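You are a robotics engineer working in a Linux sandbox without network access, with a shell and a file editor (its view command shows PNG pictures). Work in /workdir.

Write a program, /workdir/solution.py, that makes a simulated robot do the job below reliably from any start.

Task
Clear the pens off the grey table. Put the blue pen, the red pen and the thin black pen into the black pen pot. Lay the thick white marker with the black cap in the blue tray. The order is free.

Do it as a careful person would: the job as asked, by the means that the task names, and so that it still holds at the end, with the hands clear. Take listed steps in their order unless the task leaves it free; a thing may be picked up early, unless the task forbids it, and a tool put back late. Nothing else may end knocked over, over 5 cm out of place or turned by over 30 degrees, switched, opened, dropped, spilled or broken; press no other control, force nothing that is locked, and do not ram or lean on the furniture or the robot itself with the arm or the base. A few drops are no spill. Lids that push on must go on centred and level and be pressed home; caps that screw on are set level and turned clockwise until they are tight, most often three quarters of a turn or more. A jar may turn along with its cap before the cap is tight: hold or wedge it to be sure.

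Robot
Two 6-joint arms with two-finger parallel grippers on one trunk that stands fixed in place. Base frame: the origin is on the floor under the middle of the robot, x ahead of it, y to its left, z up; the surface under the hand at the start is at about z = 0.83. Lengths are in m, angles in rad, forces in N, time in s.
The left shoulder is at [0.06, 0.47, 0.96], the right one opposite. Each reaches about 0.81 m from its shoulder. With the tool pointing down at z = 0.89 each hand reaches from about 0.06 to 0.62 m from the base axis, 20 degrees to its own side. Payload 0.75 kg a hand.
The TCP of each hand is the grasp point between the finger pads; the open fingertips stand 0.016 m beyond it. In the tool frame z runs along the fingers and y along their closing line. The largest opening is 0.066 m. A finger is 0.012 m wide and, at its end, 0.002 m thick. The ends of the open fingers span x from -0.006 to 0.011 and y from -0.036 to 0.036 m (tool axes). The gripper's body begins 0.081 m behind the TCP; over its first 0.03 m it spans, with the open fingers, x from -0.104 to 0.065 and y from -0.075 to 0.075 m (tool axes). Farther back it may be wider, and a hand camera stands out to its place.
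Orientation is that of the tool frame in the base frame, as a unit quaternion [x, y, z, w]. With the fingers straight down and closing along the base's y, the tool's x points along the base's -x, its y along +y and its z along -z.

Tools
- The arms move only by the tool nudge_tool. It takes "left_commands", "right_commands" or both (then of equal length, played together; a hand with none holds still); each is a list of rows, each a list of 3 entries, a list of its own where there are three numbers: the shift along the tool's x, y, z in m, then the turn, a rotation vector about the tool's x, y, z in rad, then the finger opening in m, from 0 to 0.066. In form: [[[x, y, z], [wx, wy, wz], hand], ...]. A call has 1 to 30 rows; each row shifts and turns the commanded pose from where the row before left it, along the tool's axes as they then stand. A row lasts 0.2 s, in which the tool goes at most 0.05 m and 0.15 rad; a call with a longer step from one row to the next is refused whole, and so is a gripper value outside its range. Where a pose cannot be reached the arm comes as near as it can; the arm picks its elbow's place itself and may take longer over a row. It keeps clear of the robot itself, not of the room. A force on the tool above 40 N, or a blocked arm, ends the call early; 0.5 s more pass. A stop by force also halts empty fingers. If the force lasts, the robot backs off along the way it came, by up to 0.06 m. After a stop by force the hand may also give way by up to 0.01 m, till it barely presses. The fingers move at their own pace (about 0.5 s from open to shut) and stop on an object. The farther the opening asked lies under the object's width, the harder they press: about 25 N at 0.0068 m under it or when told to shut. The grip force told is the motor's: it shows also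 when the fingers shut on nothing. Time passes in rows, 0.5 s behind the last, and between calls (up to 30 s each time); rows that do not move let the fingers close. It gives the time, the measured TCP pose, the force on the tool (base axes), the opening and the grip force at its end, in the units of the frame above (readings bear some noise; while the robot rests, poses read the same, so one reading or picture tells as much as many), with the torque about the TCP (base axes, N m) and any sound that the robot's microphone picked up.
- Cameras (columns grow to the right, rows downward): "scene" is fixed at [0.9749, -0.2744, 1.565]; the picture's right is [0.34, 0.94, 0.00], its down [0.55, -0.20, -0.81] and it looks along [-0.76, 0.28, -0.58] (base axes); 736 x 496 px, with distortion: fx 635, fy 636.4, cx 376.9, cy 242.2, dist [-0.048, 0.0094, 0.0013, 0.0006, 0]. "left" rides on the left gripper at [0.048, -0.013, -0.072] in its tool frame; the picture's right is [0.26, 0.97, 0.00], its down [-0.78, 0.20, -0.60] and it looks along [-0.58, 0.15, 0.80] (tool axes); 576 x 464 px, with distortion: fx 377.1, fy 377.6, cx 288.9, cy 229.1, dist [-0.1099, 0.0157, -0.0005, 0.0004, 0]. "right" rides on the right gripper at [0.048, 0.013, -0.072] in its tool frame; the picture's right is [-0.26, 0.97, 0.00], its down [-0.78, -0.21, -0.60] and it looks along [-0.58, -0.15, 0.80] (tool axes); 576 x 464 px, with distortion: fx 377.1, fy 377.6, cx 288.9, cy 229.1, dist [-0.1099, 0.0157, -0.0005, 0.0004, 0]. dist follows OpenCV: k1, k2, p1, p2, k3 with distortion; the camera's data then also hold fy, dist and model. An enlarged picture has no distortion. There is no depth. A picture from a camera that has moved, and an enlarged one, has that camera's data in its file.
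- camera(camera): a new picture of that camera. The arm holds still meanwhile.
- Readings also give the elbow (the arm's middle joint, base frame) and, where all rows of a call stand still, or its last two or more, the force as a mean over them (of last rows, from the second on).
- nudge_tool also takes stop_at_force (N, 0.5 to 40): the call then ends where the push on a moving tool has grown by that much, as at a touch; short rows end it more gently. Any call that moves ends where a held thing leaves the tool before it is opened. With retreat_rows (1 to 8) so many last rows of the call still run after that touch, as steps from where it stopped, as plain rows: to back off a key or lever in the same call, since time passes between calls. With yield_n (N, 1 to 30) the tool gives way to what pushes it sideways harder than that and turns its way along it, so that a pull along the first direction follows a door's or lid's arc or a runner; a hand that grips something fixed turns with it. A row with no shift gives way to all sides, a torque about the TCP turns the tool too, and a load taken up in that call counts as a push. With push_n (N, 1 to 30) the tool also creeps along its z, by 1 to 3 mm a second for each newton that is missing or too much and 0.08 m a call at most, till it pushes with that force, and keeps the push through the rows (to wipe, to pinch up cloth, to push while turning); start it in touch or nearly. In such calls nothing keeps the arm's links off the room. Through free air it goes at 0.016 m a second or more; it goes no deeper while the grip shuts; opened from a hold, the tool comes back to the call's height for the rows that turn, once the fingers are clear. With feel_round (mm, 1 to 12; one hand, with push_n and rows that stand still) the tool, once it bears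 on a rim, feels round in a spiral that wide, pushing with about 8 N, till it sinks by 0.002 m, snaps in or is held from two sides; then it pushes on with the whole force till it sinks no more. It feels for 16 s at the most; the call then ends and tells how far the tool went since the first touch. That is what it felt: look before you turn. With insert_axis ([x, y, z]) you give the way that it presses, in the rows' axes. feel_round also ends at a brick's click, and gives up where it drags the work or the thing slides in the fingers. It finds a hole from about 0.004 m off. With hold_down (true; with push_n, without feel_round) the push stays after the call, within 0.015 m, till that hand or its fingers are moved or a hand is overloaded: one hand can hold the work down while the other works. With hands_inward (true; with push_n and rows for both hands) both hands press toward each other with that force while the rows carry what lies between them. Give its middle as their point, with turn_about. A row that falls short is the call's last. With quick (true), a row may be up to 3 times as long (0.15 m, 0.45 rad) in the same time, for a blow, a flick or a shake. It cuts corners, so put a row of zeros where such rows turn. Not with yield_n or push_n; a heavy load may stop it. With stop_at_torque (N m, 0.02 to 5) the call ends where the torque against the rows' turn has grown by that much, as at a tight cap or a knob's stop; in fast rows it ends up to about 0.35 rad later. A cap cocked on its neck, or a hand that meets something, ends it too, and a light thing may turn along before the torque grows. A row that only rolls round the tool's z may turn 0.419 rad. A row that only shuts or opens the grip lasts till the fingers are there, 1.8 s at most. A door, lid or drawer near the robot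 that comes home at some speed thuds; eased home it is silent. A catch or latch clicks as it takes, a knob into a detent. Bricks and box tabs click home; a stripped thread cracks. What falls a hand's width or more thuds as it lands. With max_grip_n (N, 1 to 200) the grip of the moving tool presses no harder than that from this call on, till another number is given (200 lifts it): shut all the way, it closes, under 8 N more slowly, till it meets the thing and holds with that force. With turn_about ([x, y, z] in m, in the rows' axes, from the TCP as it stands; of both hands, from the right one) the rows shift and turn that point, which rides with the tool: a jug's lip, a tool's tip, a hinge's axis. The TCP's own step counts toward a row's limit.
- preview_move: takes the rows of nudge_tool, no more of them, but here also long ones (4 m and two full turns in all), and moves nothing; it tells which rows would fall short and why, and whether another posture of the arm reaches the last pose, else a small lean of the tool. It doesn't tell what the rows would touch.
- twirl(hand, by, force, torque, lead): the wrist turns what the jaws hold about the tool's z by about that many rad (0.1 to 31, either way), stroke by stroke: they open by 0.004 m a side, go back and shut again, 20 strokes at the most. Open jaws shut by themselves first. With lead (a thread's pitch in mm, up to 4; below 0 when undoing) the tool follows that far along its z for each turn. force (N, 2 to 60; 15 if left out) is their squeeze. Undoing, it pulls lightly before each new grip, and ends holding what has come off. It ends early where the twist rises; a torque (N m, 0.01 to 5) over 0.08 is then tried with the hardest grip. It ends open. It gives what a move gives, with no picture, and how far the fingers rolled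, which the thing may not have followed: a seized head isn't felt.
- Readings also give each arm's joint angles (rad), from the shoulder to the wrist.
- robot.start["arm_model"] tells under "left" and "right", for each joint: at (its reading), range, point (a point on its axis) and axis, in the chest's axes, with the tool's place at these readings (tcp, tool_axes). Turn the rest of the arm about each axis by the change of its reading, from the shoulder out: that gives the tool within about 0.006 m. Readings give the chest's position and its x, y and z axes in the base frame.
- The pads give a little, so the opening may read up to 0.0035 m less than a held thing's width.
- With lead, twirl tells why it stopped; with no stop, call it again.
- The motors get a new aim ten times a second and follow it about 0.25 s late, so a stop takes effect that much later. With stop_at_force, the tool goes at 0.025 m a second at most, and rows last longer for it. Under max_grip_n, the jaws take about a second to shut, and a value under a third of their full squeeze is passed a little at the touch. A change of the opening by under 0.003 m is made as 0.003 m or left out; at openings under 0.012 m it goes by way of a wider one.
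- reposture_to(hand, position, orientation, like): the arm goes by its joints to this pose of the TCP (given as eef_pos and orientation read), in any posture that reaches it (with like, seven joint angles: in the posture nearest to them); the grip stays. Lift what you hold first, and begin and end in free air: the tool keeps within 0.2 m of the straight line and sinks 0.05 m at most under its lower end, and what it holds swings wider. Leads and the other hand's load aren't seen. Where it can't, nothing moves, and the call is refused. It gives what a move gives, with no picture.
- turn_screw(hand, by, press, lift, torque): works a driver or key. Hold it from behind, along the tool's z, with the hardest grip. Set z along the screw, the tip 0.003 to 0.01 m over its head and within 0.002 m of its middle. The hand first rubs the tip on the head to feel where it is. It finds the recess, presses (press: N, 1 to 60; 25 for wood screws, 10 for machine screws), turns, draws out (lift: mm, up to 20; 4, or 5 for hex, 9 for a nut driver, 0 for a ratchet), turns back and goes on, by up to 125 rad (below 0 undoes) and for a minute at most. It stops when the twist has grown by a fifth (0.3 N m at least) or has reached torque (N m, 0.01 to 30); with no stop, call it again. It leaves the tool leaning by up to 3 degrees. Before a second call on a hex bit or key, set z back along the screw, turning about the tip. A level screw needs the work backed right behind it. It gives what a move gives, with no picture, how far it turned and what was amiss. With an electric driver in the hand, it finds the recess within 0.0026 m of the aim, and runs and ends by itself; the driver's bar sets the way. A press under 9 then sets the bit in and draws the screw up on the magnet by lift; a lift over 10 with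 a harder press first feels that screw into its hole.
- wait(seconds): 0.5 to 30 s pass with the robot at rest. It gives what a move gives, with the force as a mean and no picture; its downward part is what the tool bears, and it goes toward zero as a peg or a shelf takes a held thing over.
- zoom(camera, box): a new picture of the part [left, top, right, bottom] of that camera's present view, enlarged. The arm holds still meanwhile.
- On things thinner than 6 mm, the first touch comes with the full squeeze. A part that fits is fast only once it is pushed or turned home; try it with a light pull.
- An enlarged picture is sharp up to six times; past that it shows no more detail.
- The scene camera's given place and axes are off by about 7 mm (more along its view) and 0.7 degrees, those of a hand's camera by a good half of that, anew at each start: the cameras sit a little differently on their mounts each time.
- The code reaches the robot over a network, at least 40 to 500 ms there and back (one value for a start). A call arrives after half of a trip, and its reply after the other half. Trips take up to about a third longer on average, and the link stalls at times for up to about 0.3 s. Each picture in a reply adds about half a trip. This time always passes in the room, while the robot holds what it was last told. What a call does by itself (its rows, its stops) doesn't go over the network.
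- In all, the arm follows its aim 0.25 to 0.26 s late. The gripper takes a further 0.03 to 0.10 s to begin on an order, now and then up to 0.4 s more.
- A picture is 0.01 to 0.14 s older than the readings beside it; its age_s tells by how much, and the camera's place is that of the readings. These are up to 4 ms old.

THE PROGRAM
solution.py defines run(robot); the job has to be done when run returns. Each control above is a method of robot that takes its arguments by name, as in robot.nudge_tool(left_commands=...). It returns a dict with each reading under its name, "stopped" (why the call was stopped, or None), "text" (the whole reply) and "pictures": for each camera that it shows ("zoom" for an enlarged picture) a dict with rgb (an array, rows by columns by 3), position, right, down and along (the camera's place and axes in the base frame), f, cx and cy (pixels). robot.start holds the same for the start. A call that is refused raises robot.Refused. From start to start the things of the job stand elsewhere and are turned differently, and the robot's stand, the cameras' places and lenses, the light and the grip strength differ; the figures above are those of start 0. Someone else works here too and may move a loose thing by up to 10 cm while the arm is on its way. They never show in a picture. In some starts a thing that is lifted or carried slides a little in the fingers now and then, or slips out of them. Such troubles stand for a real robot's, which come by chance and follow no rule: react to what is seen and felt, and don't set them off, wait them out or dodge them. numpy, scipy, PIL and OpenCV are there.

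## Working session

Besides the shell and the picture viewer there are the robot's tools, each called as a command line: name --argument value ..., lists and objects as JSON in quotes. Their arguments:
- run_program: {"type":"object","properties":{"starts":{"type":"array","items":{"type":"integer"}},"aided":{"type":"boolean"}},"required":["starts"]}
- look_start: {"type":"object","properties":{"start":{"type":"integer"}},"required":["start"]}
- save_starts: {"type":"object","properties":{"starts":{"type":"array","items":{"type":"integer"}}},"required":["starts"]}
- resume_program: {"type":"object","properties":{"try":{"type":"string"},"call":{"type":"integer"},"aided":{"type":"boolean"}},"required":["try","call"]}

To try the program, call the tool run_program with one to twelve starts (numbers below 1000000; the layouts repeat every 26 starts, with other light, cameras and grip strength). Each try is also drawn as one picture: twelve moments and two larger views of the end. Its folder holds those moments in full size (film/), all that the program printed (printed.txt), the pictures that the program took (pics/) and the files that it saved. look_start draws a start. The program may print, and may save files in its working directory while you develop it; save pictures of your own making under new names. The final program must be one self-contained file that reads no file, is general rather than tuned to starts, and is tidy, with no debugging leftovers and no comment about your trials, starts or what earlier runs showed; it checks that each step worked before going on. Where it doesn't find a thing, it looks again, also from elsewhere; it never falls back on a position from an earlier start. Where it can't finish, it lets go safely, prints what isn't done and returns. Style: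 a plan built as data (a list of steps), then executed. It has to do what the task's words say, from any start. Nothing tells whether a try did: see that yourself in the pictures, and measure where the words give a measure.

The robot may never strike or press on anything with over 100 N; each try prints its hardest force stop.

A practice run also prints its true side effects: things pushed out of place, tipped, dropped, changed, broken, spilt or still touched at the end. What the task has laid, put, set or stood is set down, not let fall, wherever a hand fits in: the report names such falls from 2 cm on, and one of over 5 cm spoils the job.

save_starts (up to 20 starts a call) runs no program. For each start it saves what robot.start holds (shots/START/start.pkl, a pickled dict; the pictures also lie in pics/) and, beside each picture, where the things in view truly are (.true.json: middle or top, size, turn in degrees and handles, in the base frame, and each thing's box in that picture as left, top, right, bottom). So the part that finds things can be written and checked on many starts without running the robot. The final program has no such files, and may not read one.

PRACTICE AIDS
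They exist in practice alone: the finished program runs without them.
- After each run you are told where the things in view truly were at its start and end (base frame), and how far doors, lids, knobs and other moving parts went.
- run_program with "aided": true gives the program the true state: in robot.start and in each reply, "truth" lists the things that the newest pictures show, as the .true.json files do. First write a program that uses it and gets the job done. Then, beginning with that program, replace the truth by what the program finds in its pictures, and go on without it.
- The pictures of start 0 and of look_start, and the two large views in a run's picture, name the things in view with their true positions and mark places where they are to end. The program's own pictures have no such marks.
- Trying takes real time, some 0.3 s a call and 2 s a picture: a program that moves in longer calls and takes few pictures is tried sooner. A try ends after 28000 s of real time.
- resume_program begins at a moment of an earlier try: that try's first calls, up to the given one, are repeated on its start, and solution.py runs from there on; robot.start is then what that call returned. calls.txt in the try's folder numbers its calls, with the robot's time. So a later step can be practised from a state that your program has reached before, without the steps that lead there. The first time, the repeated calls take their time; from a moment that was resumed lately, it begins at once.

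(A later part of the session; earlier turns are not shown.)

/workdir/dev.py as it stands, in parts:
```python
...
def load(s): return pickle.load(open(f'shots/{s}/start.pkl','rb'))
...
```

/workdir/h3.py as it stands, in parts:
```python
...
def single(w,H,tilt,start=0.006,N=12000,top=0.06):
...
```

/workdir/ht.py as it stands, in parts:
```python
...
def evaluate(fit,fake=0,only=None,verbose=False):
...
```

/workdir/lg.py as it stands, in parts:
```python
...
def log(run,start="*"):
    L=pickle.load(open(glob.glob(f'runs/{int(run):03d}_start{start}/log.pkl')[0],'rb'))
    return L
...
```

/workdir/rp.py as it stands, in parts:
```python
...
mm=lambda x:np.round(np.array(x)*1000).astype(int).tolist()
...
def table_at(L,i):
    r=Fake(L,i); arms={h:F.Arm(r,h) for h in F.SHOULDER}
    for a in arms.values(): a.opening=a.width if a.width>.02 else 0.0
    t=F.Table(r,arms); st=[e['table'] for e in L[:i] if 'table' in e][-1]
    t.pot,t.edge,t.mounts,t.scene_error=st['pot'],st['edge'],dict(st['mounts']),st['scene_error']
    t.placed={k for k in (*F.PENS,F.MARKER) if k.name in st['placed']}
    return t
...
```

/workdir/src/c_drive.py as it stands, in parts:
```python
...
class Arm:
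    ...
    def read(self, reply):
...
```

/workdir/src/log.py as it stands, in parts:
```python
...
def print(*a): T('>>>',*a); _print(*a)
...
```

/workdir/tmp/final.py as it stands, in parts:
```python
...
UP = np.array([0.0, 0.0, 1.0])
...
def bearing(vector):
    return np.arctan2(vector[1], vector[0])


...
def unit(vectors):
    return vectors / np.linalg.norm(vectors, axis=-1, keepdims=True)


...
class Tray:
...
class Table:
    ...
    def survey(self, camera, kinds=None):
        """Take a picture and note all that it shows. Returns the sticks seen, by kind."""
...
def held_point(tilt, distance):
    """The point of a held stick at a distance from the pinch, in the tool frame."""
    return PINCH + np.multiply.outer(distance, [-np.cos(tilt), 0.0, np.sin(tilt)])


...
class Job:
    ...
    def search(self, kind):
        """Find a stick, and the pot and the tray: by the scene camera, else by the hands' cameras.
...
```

```bash
cd /workdir && cat h3.py ht.py hv.py rp.py lg.py; ls runs
```

```text
from ht import *
def single(w,H,tilt,start=0.006,N=12000,top=0.06):
    axes=H['axes']; pinch=H['tcp']+axes@PINCH; L=H['reach']+.071
    spread=np.array([0.018,0.018,0.012,0.15,0.05])
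    def lines(v):
        a=tilt+v[:,3]; down=unit(np.column_stack([-np.cos(a),v[:,4],np.sin(a)]))@axes.T
        return pinch+v[:,:3]+down*L,-down
    def match(v,slack):
        l=lines(v)
        return newcomer_score(w,*l,np.linspace(start,top,12),slack)-0.5*newcomer_score(w,*l,np.linspace(-0.025,0,6),slack)
    def score(v,slack):
        u=(v/spread)**2
        return match(v,slack)-0.012*u[:,[0,1,2,4]].sum(1)-0.05*np.log1p(u[:,3])
    g=np.random.default_rng(0).normal(size=(N,5))*spread; g[N//2:,3]*=4
    best,val=climb(score,g[np.argsort(-score(g,1))[:10]],0.4*spread,rounds=11)
    tip,up=lines(best[None])
    return tip[0],up[0],best,match(best[None],0)[0],val
if __name__=='__main__':
  R={}
  for H in HS:
    true=H['tip']-H['pot']+H['est']; nom=H['tcp']+H['axes']@held_point(H['tilt'],H['reach']+.071); out=[]
    for w in H['views']:
        tip,up,b,m,val=single(w,H,H['tilt']); ray=unit(tip-w.origin); side=unit(np.cross(ray,UP)); upv=np.cross(side,ray); e=(tip-true)*1e3
        out.append('el%3.0f az%4.0f side%+3.0f up%+3.0f piv%+3.0f m%.2f'%(np.degrees(np.arcsin(-ray[2])),np.degrees(bearing(ray)),e@side,e@upv,np.degrees(b[3]),m))
    print(H['name'].ljust(11),H['kind'].ljust(4),str(mm(true-nom)).ljust(16),' | '.join(out))
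from rp import *
from final import *
HS=pickle.load(open('tmp/hov.pkl','rb'))
for H in HS:
    for v in H['views']: v.maps={k:m.astype(np.float32) for k,m in v.maps.items()}
def evaluate(fit,fake=0,only=None,verbose=False):
    E=[];bad=[]
    for H in HS:
        V=H['views'] if only is None else H['views'][only:only+1]
        if not V: continue
        r=fit(V,H,H['tilt']-np.radians(fake))
        true=H['tip']-H['pot']+H['est']
        if r is None: bad.append(H['name']+':none'); continue
        e=(r[0]-true)*1e3; E.append([np.hypot(*e[:2]),e[2]])
        if verbose: print(H['name'],H['kind'],np.round(e),r[1:])
        if E[-1][0]>16 or abs(e[2])>20: bad.append('%s:%s%s'%(H['name'],np.round(e).astype(int).tolist(),r[1:]))
    E=np.array(E); print('fake',fake,'only',only,'n',len(E),'xy med/90/max',np.round(np.percentile(E[:,0],[50,90,100])),'z 5/50/95',np.round(np.percentile(E[:,1],[5,50,95])),bad)
def old(V,H,tilt):
    tip=held_point(tilt,H['reach']+.071); r=fit_hanging_pen(V,H['tcp']+H['axes']@tip,H['axes']@unit(PINCH-tip))
    return None if r is None else (r,)
if __name__=='__main__':
    for o in(None,0,1): evaluate(old,0,o)
from rp import *
from sheet import sheet
def prep(H):
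    t=table_at(H['L'],H['before']); B=t.pot_views(H['obs'])
    t=table_at(H['L'],H['after']); V=t.pot_views(H['obs']); out=[]
    for v,b in zip(V,B):
        p=F.fit_pot(v,t.pot)
        if p is None: continue
        v.note_change(b); v.origin=v.origin+t.pot-p; out.append(v)
    return t,out
if __name__=='__main__':
    ims=[]
    for H in hovers(sys.argv[1].split(',')):
        if not any(H['name'].endswith(n) for n in sys.argv[2:]): continue
        t,V=prep(H)
        for v in V:
            c=np.nan_to_num(v.maps['change'],nan=0); im=np.dstack([np.clip(c*400,0,255)]*3).astype(np.uint8); im[np.isnan(v.maps['change'])]=(60,0,0)
            rgb=np.nan_to_num(np.exp(v.colour)-10).clip(0,255).astype(np.uint8)[:,:,::-1].copy()
            tip=H['tip']-H['pot']+t.pot; e=H['tcp']+H['axes']@F.held_point(H['tilt'],H['reach']+.071)
            for I in (im,rgb):
                for p,col in((tip,(0,255,0)),(e,(0,0,255))): cv2.circle(I,tuple(int(x) for x in v.pixels(p[None])[0]),5,col,1)
            cv2.putText(rgb,H['name'],(5,30),0,.9,(0,255,255),2); ims+=[rgb,im]
    sheet(ims,'tmp/s.png',4,370)
import sys,glob,pickle,re,numpy as np,cv2,importlib
sys.path.insert(0,'tmp'); import final as F
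from lg import pic
mm=lambda x:np.round(np.array(x)*1000).astype(int).tolist()
class Fake:
    def __init__(s,L,i):
        s.L=L; s.i=i; s.start={**L[i]['state'],'pictures':{'scene':pic(L[0],'scene')}}
    def camera(s,camera,**k):
        e=s.L[s.i]; s.i+=1; return {'pictures':{c:pic(e,c) for c in e['pictures']}}
    zoom=camera
def table_at(L,i):
    r=Fake(L,i); arms={h:F.Arm(r,h) for h in F.SHOULDER}
    for a in arms.values(): a.opening=a.width if a.width>.02 else 0.0
    t=F.Table(r,arms); st=[e['table'] for e in L[:i] if 'table' in e][-1]
    t.pot,t.edge,t.mounts,t.scene_error=st['pot'],st['edge'],dict(st['mounts']),st['scene_error']
    t.placed={k for k in (*F.PENS,F.MARKER) if k.name in st['placed']}
    return t
def hovers(runs):
    for d in sorted(sum([glob.glob(f'runs/{int(r):03d}_*') for r in runs],[])):
        L=pickle.load(open(d+'/log.pkl','rb'))
        for l in open(d+'/trace.txt').read().split('\n'):
            m=re.search(r'choose_grasp (\w+) .* tilt (\d+)',l)
            if m: h,tilt=m[1],int(m[2])
            m=re.search(r'track (\w+) .* reach (-?\d+)',l)
            if m: kind,reach=m[1],int(m[2])
            m=re.match(r'\[ *(\d+).*fit_hanging_pen (\d)',l)
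            if m:
                i=int(m[1]); a=i-1 if L[i]['name']=='zoom' else i
                b=max(j for j in range(a) if L[j]['name']=='camera')
                s=L[i]['state']; p=np.array(s[h+'_eef_pos']); A=F.Rotation.from_quat(s[h+'_orientation']).as_matrix()
                T=[t for x in L[a:i+1] for t in (x['truth'] or []) if t['name']=='pen' and t['centre'][2]>.97]
                P=[t for x in L[a:i+1] for t in (x['truth'] or []) if t['name']=='pen pot']
                if not T: continue
                t=T[0]; y,e=np.radians([t['yaw'],t['tilt']]); c=np.array(t['centre'])
                ds=[np.array([sx*np.cos(y)*np.cos(e),sx*np.sin(y)*np.cos(e),-abs(np.sin(e))]) for sx in(1,-1)]
                dd=max(ds,key=lambda q:q@(c-p-A@F.PINCH))
                yield dict(name='%s/%d'%(d[5:].replace('_start','s'),i),L=L,before=b,after=a,hand=h,obs=L[a]['kw']['camera'],tilt=np.radians(tilt),reach=reach/1e3,kind=kind,tcp=p,axes=A,tip=c+dd*.071,down=dd,pot=F.at_height(P[0]['centre'],.83))
if __name__=='__main__':
    for H in hovers(sys.argv[1:]):
        t=table_at(H['L'],H['after']); V=t.pot_views(H['obs']); P=[F.fit_pot(v,t.pot) for v in V]
        print(H['name'],H['kind'],'est-true',mm(t.pot-H['pot']),'fits-true',[None if p is None else mm(p-H['pot']) for p in P])
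import pickle,cv2,numpy as np,glob
def log(run,start="*"):
    L=pickle.load(open(glob.glob(f'runs/{int(run):03d}_start{start}/log.pkl')[0],'rb'))
    return L
def pic(e,c=None):
    c=c or next(iter(e['pictures'])); p=dict(e['pictures'][c]); p['rgb']=cv2.imdecode(p['rgb'],1); return p
def show(run,idx,cols=4,w=380,start="*"):
    from sheet import sheet
    L=log(run,start); ims=[]
    for i in idx:
        im=pic(L[i])['rgb'][:,:,::-1].copy(); cv2.putText(im,f"{i} {L[i]['tag']}",(5,22),0,.8,(0,255,255),2); ims.append(im)
    sheet(ims,'tmp/s.png',cols,w)
003_start0
004_start0
005_start0
006_start0
007_start10
007_start13
007_start17
007_start23
008_start0
008_start10
009_start1
009_start2
009_start3
009_start4
010_start11
010_start5
010_start6
010_start7
010_start8
010_start9
011_start12
011_start13
011_start14
011_start15
011_start16
011_start17
012_start18
012_start19
012_start20
012_start21
012_start22
012_start23
```

```bash
cd /workdir && grep -h "leaning_pen_score" runs/0{09,10,11,12}_*/trace.txt | awk '{print $NF}' | paste - - | awk '{m=($1>$2)?$1:$2; print m}' | sort -n | head -20 | tr '\n' ' '; echo; for d in runs/0{09,10,11,12}_*; do grep "survey scene" $d/trace.txt | tail -1 | cut -c1-150; done; cat sheet.py
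```

```text
0.67 0.68 0.75 0.82 0.86 0.89 0.90 0.94 0.95 0.95 0.96 0.96 0.96 0.96 0.97 0.98 0.98 0.98 0.99 0.99 
[223 328.6] survey scene | mark [294, -320, 839] -174 0.83 | pot [261, 131, 827] tray [307, -312] edge 205
[208 401.4] survey scene | mark [320, -365, 839] 20 0.87 | pot [271, 166, 827] tray [308, -354] edge 187
[211 300.7] survey scene | mark [460, -313, 839] 13 0.82 | pot [432, -43, 830] tray [478, -320] edge 202
[212 337.0] survey scene | mark [353, -428, 839] -2 0.93 | pot [336, -102, 829] tray [356, -438] edge 204
[250 338.8] survey scene | mark [328, -339, 839] 78 0.89 | pot [304, 8, 824] tray [325, -334] edge 246
[230 312.5] survey scene | mark [359, -361, 839] 29 0.78 | pot [429, 121, 831] tray [362, -364] edge 252
[221 285.7] survey scene | mark [405, -443, 839] 110 0.87 | blac [635, -645, 835] 171 0.56 | pot [384, -9, 829] tray [417, -437] edge 301
[262 359.1] survey scene | mark [500, -218, 839] 12 0.92 | pot [335, 157, 833] tray [497, -206] edge 242
[245 369.8] survey scene | mark [384, -340, 839] 2 0.94 | pot [324, 81, 830] tray [390, -350] edge 254
[212 284.8] survey scene | mark [296, -397, 839] -99 0.91 | pot [401, 113, 830] tray [298, -409] edge 200
[222 313.5] survey scene | mark [334, -347, 839] 19 0.87 | blac [585, -644, 835] 172 0.54 | pot [297, 75, 827] tray [344, -344] edge 196
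[220 292.6] survey scene | mark [297, -406, 839] 178 0.87 | pot [269, 10, 837] tray [291, -400] edge 199
[222 284.3] survey scene | mark [362, -420, 839] -49 0.86 | pot [292, 64, 830] tray [360, -425] edge 252
[222 287.8] survey scene | mark [464, -358, 839] -142 0.94 | red  [197, 220, 835] 82 0.55 | pot [366, -155, 827] tray [465, -361] edge 206
[235 293.9] survey scene | mark [444, -307, 839] 179 0.68 | pot [309, 64, 828] tray [457, -315] edge 242
[328 496.6] survey scene | mark [351, -401, 839] -82 0.50 | pot [407, 17, 829] tray [339, -411] edge 196
[249 362.5] survey scene | mark [485, -310, 839] -19 0.90 | pot [443, 49, 828] tray [486, -310] edge 357
[220 298.8] survey scene | mark [377, -407, 839] -40 0.92 | pot [311, -9, 830] tray [374, -412] edge 261
[277 379.0] survey scene | mark [360, -324, 839] 173 0.64 | blue [502, -322, 835] -98 0.51 | pot [492, 68, 830] tray [398, -328] edge 245
[238 362.3] survey scene | mark [416, -331, 839] -1 0.85 | pot [448, -38, 824] tray [418, -315] edge 206
[320 402.9] survey scene | mark [297, -505, 839] 86 0.90 | pot [416, -141, 831] tray [292, -499] edge 203
[238 365.4] survey scene | mark [300, -317, 839] 97 0.86 | pot [318, 110, 828] tray [315, -314] edge 189
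import sys,glob,cv2,numpy as np,os
def sheet(files,out,cols=3,w=480):
    ims=[]
    for f in files:
        im=cv2.imread(f) if isinstance(f,str) else f
        h=int(w*0.78); s=min(w/im.shape[1],h/im.shape[0]); im=cv2.resize(im,None,fx=s,fy=s,interpolation=cv2.INTER_AREA)
        c=np.zeros((h,w,3),np.uint8); c[:im.shape[0],:im.shape[1]]=im[:h,:w]
        if isinstance(f,str): cv2.putText(c,os.path.basename(f)[:-4],(5,15),0,.5,(0,255,255),1)
        ims.append(c)
    while len(ims)%cols: ims.append(ims[0]*0)
    cv2.imwrite(out,np.vstack([np.hstack(ims[i:i+cols]) for i in range(0,len(ims),cols)]))
if __name__=='__main__':
    sheet(sys.argv[3:],'tmp/s.png',int(sys.argv[1]),int(sys.argv[2]))
```

```bash
cd /workdir && time python3 h3.py | cut -c1-170
```

```text
009s1/41    red  [4, -3, 1]       el 39 az  98 side -1 up -1 piv -1 m0.99 | el 38 az 170 side +3 up +2 piv -1 m1.00
009s1/96    blac [-16, -11, -6]   el 36 az 111 side -3 up+11 piv-11 m0.81 | el 38 az 171 side +2 up -1 piv -0 m1.00
009s1/150   blue [-21, -5, -6]    el 37 az 110 side +3 up +4 piv -2 m0.99 | el 38 az 171 side +2 up +1 piv -1 m0.99
009s2/73    blac [-9, -14, 20]    el 34 az 100 side -1 up +1 piv -1 m0.99 | el 34 az -28 side -1 up -1 piv +0 m1.00
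009s2/132   red  [-14, 8, -7]     el 36 az  84 side +0 up +1 piv +2 m1.00 | el 36 az -27 side +1 up +3 piv -1 m1.05
009s2/184   blue [-21, -18, 7]    el 36 az  97 side -2 up +1 piv -1 m1.00 | el 35 az -29 side +1 up +1 piv -2 m1.02
009s3/81    red  [-18, 13, 26]    el 39 az -77 side -3 up +2 piv -3 m1.00 | el 59 az 169 side +2 up+14 piv-20 m0.81
009s3/134   blac [-1, 3, -5]      el 40 az -76 side -5 up +3 piv +6 m0.98 | el 61 az 170 side +0 up+19 piv-14 m1.08
009s3/184   blue [-2, 6, -4]      el 37 az  89 side +5 up +1 piv -2 m1.02 | el 60 az 169 side +6 up+29 piv-18 m1.03
009s4/69    red  [11, 4, 3]       el 33 az -82 side +7 up +4 piv -2 m0.97 | el 49 az-109 side +3 up +7 piv -2 m1.08
009s4/126   blac [4, -6, -21]     el 35 az -81 side +7 up +6 piv +4 m1.03 | el 50 az-109 side +4 up +7 piv +4 m1.05
009s4/180   blue [17, -5, -9]     el 46 az  84 side +5 up +4 piv +4 m1.00 | el 50 az-108 side -3 up +0 piv +5 m1.00
010s11/72   blac [-4, 7, -13]     el 45 az  90 side -3 up +1 piv +0 m1.00 | el 47 az 179 side +2 up +7 piv -0 m1.03
010s11/136  red  [6, 2, -4]       el 47 az -89 side -1 up -3 piv +0 m1.00 | el 48 az-180 side +1 up -0 piv +1 m1.02
010s11/219  blue [-16, 10, -9]    el 45 az  90 side -1 up +1 piv -1 m1.01 | el 47 az 179 side -0 up +1 piv +1 m1.02
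010s5/72    red  [-8, 5, 1]       el 49 az -67 side +7 up +5 piv -5 m1.06 | el 42 az 176 side +1 up -1 piv +1 m1.00
010s5/132   blue [-10, 5, -21]    el 38 az  67 side +6 up +3 piv +1 m1.05 | el 44 az 176 side -2 up +0 piv +4 m0.97
010s5/201   blac [0, -4, -6]      el 38 az  67 side +8 up+12 piv +3 m1.02 | el 44 az 177 side -1 up +4 piv -1 m1.01
010s6/72    blac [11, -2, -12]    el 51 az  62 side +1 up +4 piv +0 m1.02 | el 53 az-116 side -1 up+17 piv -3 m1.06
010s6/129   red  [-13, -2, 4]     el 35 az -87 side +1 up +2 piv -1 m1.00 | el 52 az-118 side -1 up +2 piv -5 m0.98
010s6/187   blue [4, 9, -6]       el 47 az  63 side -0 up -0 piv -2 m0.99 | el 53 az-117 side -2 up +7 piv -3 m1.09
010s7/81    blue [6, -2, -2]      el 34 az  75 side+11 up +5 piv +3 m1.01 | el 52 az 135 side -3 up +5 piv +2 m1.00
010s7/138   red  [1, 5, -1]       el 35 az  76 side +7 up -1 piv -4 m0.99 | el 52 az 135 side -3 up +3 piv +2 m0.98
010s7/235   blac [0, 2, -3]       el 36 az  74 side +9 up -1 piv +0 m1.00 | el 52 az 135 side +0 up +5 piv +2 m0.83
010s8/80    blue [28, 21, -21]    el 32 az  69 side -0 up +7 piv +3 m0.94 | el 43 az 103 side -4 up +4 piv +4 m1.02
010s8/157   blac [-7, 21, -16]    el 36 az  70 side +7 up +2 piv -1 m0.98 | el 44 az 106 side -1 up -2 piv -2 m1.04
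010s8/212   red  [5, 5, 4]        el 49 az -84 side +7 up -1 piv +5 m1.07 | el 44 az 106 side -4 up -3 piv +3 m1.05
010s9/68    blue [15, -11, 7]     el 34 az  82 side +3 up +1 piv -1 m0.98 | el 60 az 134 side +3 up -0 piv +2 m1.02
010s9/126   blac [-12, -4, -23]   el 33 az  81 side +3 up+12 piv +1 m0.96 | el 59 az 136 side -2 up +8 piv-10 m0.98
010s9/183   red  [0, -1, -10]     el 34 az  83 side +3 up +6 piv -3 m0.98 | el 58 az 135 side +2 up+21 piv -4 m0.75
011s12/77   blac [-12, 0, -9]     el 37 az  99 side -2 up -1 piv -2 m1.01 | el 64 az-140 side +2 up+11 piv -7 m1.09
011s12/133  blue [-11, 1, -8]     el 36 az  99 side -1 up -1 piv -1 m0.98 | el 65 az-140 side +1 up -3 piv +0 m1.10
011s12/190  red  [-10, 1, -3]     el 50 az-102 side -4 up +2 piv -0 m1.02 | el 64 az-140 side +1 up +5 piv -1 m1.01
011s13/36   blac [4, -14, -6]     el 47 az  98 side -6 up+20 piv -1 m1.05 | el 58 az 152 side -7 up+31 piv-10 m1.01
011s13/90   red  [7, -1, 8]       el 43 az-101 side -1 up -7 piv -2 m1.04 | el 59 az 150 side -1 up +2 piv -1 m1.04
011s13/148  blue [2, -23, -11]    el 46 az  96 side -6 up+19 piv +1 m1.10 | el 59 az 152 side +4 up +5 piv -0 m0.98
011s14/37   blac [-2, -9, -3]     el 38 az 107 side -1 up +3 piv +3 m0.69 | el 43 az-129 side -0 up+32 piv -6 m0.80
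011s14/89   blue [-1, -6, -2]     el 37 az  93 side +1 up+14 piv +5 m1.00 | el 44 az-128 side -8 up+23 piv +4 m0.94
011s14/142  red  [7, -9, 4]       el 47 az-101 side +1 up -1 piv -1 m0.98 | el 45 az-128 side +0 up +0 piv -3 m1.04
011s15/36   red  [12, -6, -12]    el 32 az -79 side +0 up +3 piv -0 m0.99
011s15/91   blue [4, -3, -7]      el 33 az -80 side +1 up +2 piv -2 m1.00
011s15/146  blac [-7, -11, -7]    el 44 az  89 side -9 up+13 piv -6 m1.04 | el 57 az  30 side -1 up +1 piv -0 m0.99
011s16/85   blue [3, -7, -4]      el 33 az  95 side +7 up+13 piv +4 m1.04 | el 37 az 164 side -2 up +3 piv -2 m1.02
011s16/139  red  [0, -5, 0]       el 50 az -90 side +5 up +4 piv -1 m1.05 | el 38 az 163 side +1 up +3 piv +2 m1.02
011s16/203  blac [-3, -4, -9]     el 35 az  95 side -3 up -0 piv -1 m1.02 | el 37 az 163 side -3 up +3 piv -2 m1.02
011s17/57   blac [5, 2, -7]       el 38 az  84 side +1 up -0 piv -2 m1.04 | el 37 az  37 side -2 up +4 piv -5 m1.01
011s17/171  blue [18, 1, -17]     el 43 az -68 side +1 up +5 piv +2 m0.97 | el 37 az  39 side-42 up-13 piv -4 m0.36
011s17/300  red  [14, -20, -15]   el 44 az -69 side +0 up +7 piv -2 m0.95 | el 38 az  38 side-35 up-20 piv -2 m0.55
012s18/96   blac [6, 11, -11]     el 38 az  74 side -6 up +3 piv -0 m1.04 | el 41 az 173 side -0 up +5 piv +7 m0.73
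012s18/151  blue [4, 16, 1]       el 34 az  76 side -9 up -1 piv -1 m0.99 | el 40 az 172 side +2 up -2 piv +1 m1.06
012s18/213  red  [15, -12, -14]   el 36 az -82 side +4 up -4 piv -1 m1.04 | el 41 az 174 side +2 up +1 piv +1 m1.05
012s19/71   blue [0, -15, 8]      el 48 az  52 side-13 up +8 piv +0 m1.03 | el 43 az  92 side -5 up +4 piv +0 m1.02
012s19/128  blac [0, -16, -5]     el 49 az  53 side-10 up -1 piv +5 m1.03 | el 43 az  92 side -4 up +1 piv +3 m1.01
012s19/186  red  [-5, -13, 8]     el 44 az -98 side -2 up -5 piv -9 m0.99 | el 43 az  92 side -3 up -0 piv -4 m1.03
012s20/79   blac [6, 4, -21]      el 37 az  65 side +3 up +5 piv -1 m1.00 | el 44 az 153 side -5 up +6 piv +3 m1.05
012s20/137  blue [17, 7, -7]      el 35 az  67 side -3 up +4 piv -3 m1.04 | el 44 az 151 side -3 up +9 piv +1 m0.99
012s20/243  red  [-2, -1, 5]      el 36 az -75 side +3 up +6 piv +3 m1.01 | el 43 az 153 side +0 up -3 piv -1 m1.04
012s21/41   red  [4, -22, -8]     el 35 az -79 side -9 up +7 piv -2 m0.99 | el 62 az 163 side +0 up+15 piv -7 m1.10
012s21/100  blac [-8, -13, -23]   el 49 az  59 side -0 up+27 piv +8 m1.11 | el 61 az 163 side -5 up+17 piv -5 m1.08
012s21/157  blue [1, -14, -4]     el 37 az  82 side +3 up+10 piv +0 m1.10 | el 61 az 164 side -7 up+10 piv -1 m1.06
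012s22/68   red  [99, -6, 18]     el 30 az -70 side -6 up +1 piv+39 m1.00 | el 49 az -60 side+85 up-45 piv -9 m0.54
012s22/133  blac [7, -13, -10]    el 34 az -83 side -1 up +6 piv -3 m0.97 | el 49 az -61 side +2 up -3 piv +2 m0.86
012s22/201  blue [8, -14, -11]    el 33 az -83 side -2 up +8 piv -5 m0.97 | el 49 az -61 side +3 up -1 piv -2 m0.89
012s22/277  red  [-5, 8, 12]      el 48 az  77 side +4 up-12 piv -2 m0.58 | el 46 az -61 side -1 up+64 piv+33 m0.77
012s23/35   blac [30, -22, 14]    el 31 az  98 side +8 up -2 piv -0 m0.97 | el 46 az 167 side +2 up+18 piv -1 m0.96
012s23/118  red  [-29, 10, -3]    el 44 az-103 side-10 up+18 piv +3 m1.05 | el 46 az 165 side +6 up-11 piv +2 m1.00
012s23/215  blue [-10, -12, 28]   el 28 az 106 side-17 up +5 piv-10 m0.58 | el 43 az 167 side -7 up+19 piv-24 m0.93
real	0m16.884s
user	0m14.374s
sys	0m3.066s
```

```bash
cd /workdir && cat > h4.py <<'E'
from ht import *
from h3 import single
import functools
cache={}
def comb(V,H,tilt,ss=.005,su=.012,bias=.004,pr=(.012,.012,.012)):
    nom=H['tcp']+H['axes']@held_point(tilt,H['reach']+.071)
    rows=[np.diag(1/np.array(pr))]; rhs=[np.zeros(3)]; ms=[]
    for w in V:
        k=(id(w),round(tilt,3))
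        if k not in cache: cache[k]=single(w,H,tilt)
        tip,up,b,m,val=cache[k]
        if b[3]>0.35 and m>0.85: return comb(V,H,tilt+b[3],ss,su,bias,pr)
        if abs(b[3])>0.5: continue
        ms.append(m)
        ray=unit(tip-w.origin); side=unit(np.cross(ray,UP)); upv=np.cross(side,ray)
        wt=np.clip((m-.55)/.3,0,1)
        R=wt*np.array([side/ss,upv/su]); rows.append(R); rhs.append(R@(tip-bias*upv-nom))
    if not ms or max(ms)<.55: return None
    return (nom+np.linalg.lstsq(np.vstack(rows),np.concatenate(rhs),rcond=None)[0],)
evaluate(old)
for kw in ({},dict(su=.008),dict(su=.008,bias=0),dict(su=.02),dict(su=.008,ss=.003),dict(su=.008,pr=(.015,.015,.01))):
    print(kw)
    for o in (None,0,1): evaluate(functools.partial(comb,**kw),0,o)
print('fake')
for f in (15,25,35,50):
    evaluate(functools.partial(comb,su=.008),f)
E
time python3 h4.py | cut -c1-330
```

```text
fake 0 only None n 67 xy med/90/max [  6.  14. 109.] z 5/50/95 [-8.  3. 21.] ['009s3/184:[2, 0, 32]()', '009s4/180:[-3, 6, 23]()', '011s13/36:[-7, -4, 27]()', '011s14/89:[-2, -16, 16]()', '012s21/100:[-4, -5, 30]()', '012s22/68:[-109, 2, -17]()', '012s22/277:[8, 25, -23]()', '012s23/118:[20, 4, 2]()', '012s23/215:[-20, -3, -1]()
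{}
fake 0 only None n 67 xy med/90/max [ 6. 11. 21.] z 5/50/95 [-11.   4.  16.] ['010s8/80:[-6, -16, 17]()', '010s8/157:[3, -18, 12]()', '011s17/300:[-9, 19, 18]()', '012s21/100:[0, -1, 27]()']
fake 0 only 0 n 67 xy med/90/max [ 9. 19. 29.] z 5/50/95 [-15.   4.  17.] ['009s3/81:[9, -18, -23]()', '010s8/80:[-13, -26, 21]()', '010s8/157:[1, -20, 14]()', '011s13/148:[-7, 19, 8]()', '011s17/300:[-9, 19, 18]()', '012s18/151:[-11, -13, 1]()', '012s18/213:[-8, 16, 10]()', '012s19/71:[-2, 17, -8]()', '012s21/41:[4, 21, 12]()',
fake 0 only 1 n 61 xy med/90/max [ 6. 16. 34.] z 5/50/95 [-13.   4.  18.] ['009s1/150:[19, 0, 7]()', '010s8/80:[-5, -17, 18]()', '010s8/157:[5, -22, 15]()', '010s9/126:[5, -5, 22]()', '011s13/36:[-17, 4, 10]()', '011s17/171:none', '011s17/300:none', '012s21/100:[1, -3, 24]()', '012s22/68:none', '012s22/201:[-10, 13, 11]()', '012
{'su': 0.008}
fake 0 only None n 67 xy med/90/max [ 6. 11. 20.] z 5/50/95 [-9.  2. 16.] ['010s8/80:[-6, -16, 16]()', '010s8/157:[3, -18, 11]()', '011s17/300:[-8, 18, 19]()', '012s21/100:[0, -1, 29]()']
fake 0 only 0 n 67 xy med/90/max [10. 19. 29.] z 5/50/95 [-15.   3.  15.] ['009s3/81:[9, -19, -22]()', '010s8/80:[-13, -26, 21]()', '010s8/157:[1, -20, 13]()', '011s13/36:[-8, 14, 7]()', '011s13/148:[-7, 18, 7]()', '011s17/300:[-8, 18, 19]()', '012s18/151:[-11, -13, 2]()', '012s18/213:[-8, 18, 8]()', '012s19/71:[-2, 17, -8]()', 
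fake 0 only 1 n 61 xy med/90/max [ 6. 16. 34.] z 5/50/95 [-13.   4.  17.] ['009s1/150:[18, 0, 8]()', '010s8/80:[-4, -18, 17]()', '010s8/157:[5, -22, 15]()', '010s9/126:[5, -6, 22]()', '011s13/36:[-19, 6, 12]()', '011s17/171:none', '011s17/300:none', '012s21/100:[0, -2, 25]()', '012s22/68:none', '012s22/133:[-9, 13, 9]()', '012s2
{'su': 0.008, 'bias': 0}
fake 0 only None n 67 xy med/90/max [ 6. 12. 18.] z 5/50/95 [-6.  6. 19.] ['010s8/80:[-6, -15, 19]()', '010s8/157:[3, -17, 14]()', '011s13/36:[-11, 4, 21]()', '011s17/300:[-7, 16, 21]()', '012s19/71:[-4, 16, -6]()', '012s21/100:[0, -1, 33]()']
fake 0 only 0 n 67 xy med/90/max [ 9. 18. 28.] z 5/50/95 [-13.   5.  17.] ['009s2/73:[-2, 17, -14]()', '009s3/81:[9, -20, -20]()', '010s8/80:[-13, -25, 24]()', '010s8/157:[1, -19, 15]()', '011s13/36:[-8, 16, 9]()', '011s13/148:[-7, 20, 9]()', '011s17/300:[-7, 16, 21]()', '012s18/213:[-8, 16, 10]()', '012s19/71:[-1, 19, -6]()', '
fake 0 only 1 n 61 xy med/90/max [ 8. 15. 36.] z 5/50/95 [-11.   6.  19.] ['009s1/150:[17, 0, 10]()', '010s8/80:[-5, -16, 19]()', '010s8/157:[5, -20, 17]()', '010s9/126:[3, -4, 23]()', '011s13/36:[-21, 7, 13]()', '011s17/171:none', '011s17/300:none', '012s21/100:[-3, -2, 26]()', '012s22/68:none', '012s22/277:none', '012s23/35:[-
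{'su': 0.02}
fake 0 only None n 67 xy med/90/max [ 6. 12. 22.] z 5/50/95 [-11.   5.  17.] ['010s8/80:[-6, -15, 18]()', '010s8/157:[3, -17, 14]()', '010s9/126:[3, -4, 20]()', '011s17/300:[-9, 20, 17]()', '012s21/100:[-1, -2, 25]()', '012s23/215:[-2, -4, -20]()']
fake 0 only 0 n 67 xy med/90/max [ 8. 18. 29.] z 5/50/95 [-14.   5.  18.] ['009s3/81:[8, -17, -25]()', '010s8/80:[-13, -26, 21]()', '010s8/157:[1, -19, 15]()', '011s13/148:[-7, 21, 10]()', '011s17/300:[-9, 20, 17]()', '012s18/151:[-11, -14, 0]()', '012s18/213:[-8, 15, 12]()', '012s19/71:[-2, 17, -8]()', '012s21/41:[3, 22, 10]()'
fake 0 only 1 n 61 xy med/90/max [ 7. 16. 34.] z 5/50/95 [-14.   5.  19.] ['009s1/150:[19, 0, 7]()', '009s3/81:[12, -3, -22]()', '010s8/80:[-5, -16, 19]()', '010s8/157:[5, -22, 15]()', '010s9/126:[5, -5, 22]()', '011s17/171:none', '011s17/300:none', '012s21/100:[2, -3, 24]()', '012s22/68:none', '012s22/201:[-10, 13, 11]()', '012
{'su': 0.008, 'ss': 0.003}
fake 0 only None n 67 xy med/90/max [ 6. 11. 20.] z 5/50/95 [-9.  2. 16.] ['011s13/36:[-8, -1, 21]()', '011s17/300:[-8, 18, 19]()', '012s21/100:[-2, -3, 30]()']
fake 0 only 0 n 67 xy med/90/max [10. 19. 29.] z 5/50/95 [-15.   3.  15.] ['009s3/81:[8, -19, -22]()', '010s8/80:[-11, -27, 21]()', '010s8/157:[0, -20, 13]()', '011s13/36:[-8, 14, 7]()', '011s13/148:[-8, 18, 7]()', '011s17/300:[-8, 18, 19]()', '012s18/151:[-12, -12, 2]()', '012s18/213:[-7, 18, 8]()', '012s19/71:[-2, 17, -8]()', 
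fake 0 only 1 n 61 xy med/90/max [ 6. 16. 34.] z 5/50/95 [-13.   4.  17.] ['009s1/150:[18, -1, 8]()', '010s8/80:[-2, -18, 17]()', '010s8/157:[5, -22, 15]()', '010s9/126:[4, -6, 22]()', '011s13/36:[-20, 4, 12]()', '011s17/171:none', '011s17/300:none', '012s21/100:[-1, -4, 25]()', '012s22/68:none', '012s22/133:[-10, 13, 9]()', '01
{'su': 0.008, 'pr': (0.015, 0.015, 0.01)}
fake 0 only None n 67 xy med/90/max [ 6. 12. 22.] z 5/50/95 [-10.   2.  16.] ['010s8/80:[-5, -16, 16]()', '010s8/157:[2, -18, 12]()', '011s17/300:[-7, 17, 18]()', '012s21/100:[0, -2, 28]()', '012s23/215:[-22, 0, -15]()']
fake 0 only 0 n 67 xy med/90/max [10. 18. 29.] z 5/50/95 [-15.   4.  17.] ['009s2/73:[-3, 17, -17]()', '009s3/81:[9, -20, -23]()', '010s8/80:[-12, -26, 21]()', '010s8/157:[0, -21, 14]()', '011s13/36:[-8, 14, 7]()', '011s13/148:[-7, 16, 8]()', '011s17/300:[-7, 17, 18]()', '012s18/213:[-8, 20, 10]()', '012s19/71:[-2, 17, -8]()', '
fake 0 only 1 n 61 xy med/90/max [ 7. 18. 33.] z 5/50/95 [-14.   5.  19.] ['009s1/150:[17, 0, 7]()', '009s3/184:[-15, 7, 9]()', '010s5/132:[18, -3, 17]()', '010s8/80:[-3, -19, 19]()', '010s8/157:[5, -23, 15]()', '010s9/126:[5, -6, 22]()', '011s13/36:[-22, 6, 9]()', '011s17/171:none', '011s17/300:none', '012s21/100:[-1, -3, 24]()
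fake
fake 15 only None n 67 xy med/90/max [ 9. 18. 25.] z 5/50/95 [-7.  8. 24.] ['010s11/219:[-7, -7, 24]()', '010s5/132:[-5, -8, 27]()', '010s8/80:[-9, -18, 20]()', '010s8/157:[0, -21, 15]()', '011s12/190:[-10, -15, 29]()', '011s13/36:[-13, 7, 25]()', '011s13/148:[-13, 10, 15]()', '011s14/37:[-14, -8, 17]()', '011s15/36:[-9, 15, 13]
fake 25 only None n 67 xy med/90/max [ 8. 20. 30.] z 5/50/95 [-8.  4. 26.] ['009s4/180:[-8, 7, 21]()', '010s5/132:[-6, -6, 43]()', '010s6/129:[-2, -13, 23]()', '010s8/80:[-3, -17, 18]()', '010s8/157:[2, -19, 12]()', '011s12/190:[-13, -17, 27]()', '011s13/36:[-15, 7, 28]()', '011s15/146:[-10, 20, 2]()', '011s17/300:[-9, 19, 18]()
fake 35 only None n 67 xy med/90/max [ 7. 15. 36.] z 5/50/95 [-7.  2. 22.] ['010s8/80:[-3, -17, 18]()', '010s8/157:[0, -18, 9]()', '011s12/190:[-9, -13, 27]()', '011s13/36:[-12, 5, 24]()', '011s14/37:[-24, -10, 25]()', '011s17/300:[-9, 19, 18]()', '012s21/100:[-4, 1, 26]()', '012s22/277:[-31, 18, -2]()', '012s23/215:[-34, 2, -3]
fake 50 only None n 65 xy med/90/max [ 7. 15. 42.] z 5/50/95 [-8.  2. 18.] ['009s1/96:[-42, 5, 26]()', '010s8/80:[-3, -17, 18]()', '010s8/157:[1, -19, 13]()', '011s13/36:[-12, 6, 24]()', '011s14/37:none', '011s15/146:[-7, 19, 2]()', '011s17/300:[-9, 18, 19]()', '012s21/100:[1, 0, 28]()', '012s22/277:none', '012s23/215:[-30, 1, -
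real	1m35.508s
user	1m23.917s
sys	0m14.836s
```

```bash
cd /workdir && cat > gh.py <<'E'
from rp import *
import collections
TR=[];FA=[]
for d in sorted(sum([glob.glob(f'runs/{int(r):03d}_*') for r in sys.argv[1:]],[])):
    L=pickle.load(open(d+'/log.pkl','rb'))
    for i,e in enumerate(L):
        if e['name']=='camera' and e['tag'].endswith('survey') and e['kw']['camera']!='scene' and 'table' in e:
            t=table_at(L,i); gone=[k for k in F.PENS if k in t.placed]
            if not gone: continue
            st=e['table']; t.tray=st['tray'] and F.Tray(*st['tray'])
            seen=t.survey(e['kw']['camera'],[k for k in (F.MARKER,*F.PENS) if k not in gone]+gone)
            for k in gone:
                if k in seen: print(d[5:],i,k.name,mm(seen[k].centre),int(np.degrees(F.bearing(seen[k].direction))),'%.2f'%seen[k].score,'pot',mm(t.pot),'edge',mm(t.edge),flush=True)
                FA.append(k in seen)
print(len(FA),sum(FA))
E
(time python3 gh.py 9 10 > tmp/gh1.txt) 2>&1 | grep real & python3 gh.py 11 12 > tmp/gh2.txt; wait; cat tmp/gh1.txt tmp/gh2.txt
python3 - <<'E'
import re,glob,numpy as np
S={}
for f in sorted(glob.glob('runs/0[01][0-9]_*/trace.txt')):
    if int(f[5:8])<9: continue
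    L=open(f).read().split('\n')
    for a,b in zip(L,L[1:]+['']):
        m=re.search(r'track (\w+) \[.*?\] -?\d+ ([\d.]+)',a)
        if m: S.setdefault('track '+m[1],[]).append(float(m[2]))
    last=None
    for a in L:
        if 'survey left' in a or 'survey right' in a: last=a
        m=re.search(r'track (\w+)',a)
        if m and last:
            q=re.search(m[1]+r' +\[.*?\] -?\d+ ([\d.]+)',last)
            if q: S.setdefault('close '+m[1],[]).append(float(q[1]))
            last=None
for k,v in sorted(S.items()): print(k,len(v),np.sort(v)[:10])
E
```

```text
real	1m23.390s
009_start4 157 black pen [623, -126, 809] 157 0.46 pot [321, -90, 828] edge 190
48 1
012_start23 190 black pen [516, 90, 834] -179 0.46 pot [320, 92, 839] edge 189
78 1
close blac 24 [0.51 0.58 0.6  0.62 0.64 0.65 0.67 0.67 0.67 0.67]
close blue 25 [0.57 0.78 0.79 0.79 0.79 0.79 0.79 0.8  0.8  0.81]
close mark 23 [0.64 0.69 0.71 0.74 0.75 0.75 0.76 0.77 0.78 0.78]
close red 29 [0.56 0.81 0.81 0.81 0.81 0.81 0.82 0.83 0.83 0.83]
track blac 47 [0.41 0.45 0.49 0.53 0.56 0.56 0.56 0.57 0.58 0.58]
track blue 50 [0.46 0.52 0.54 0.6  0.61 0.62 0.66 0.68 0.68 0.69]
track mark 44 [0.49 0.53 0.55 0.58 0.59 0.6  0.61 0.61 0.61 0.61]
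```

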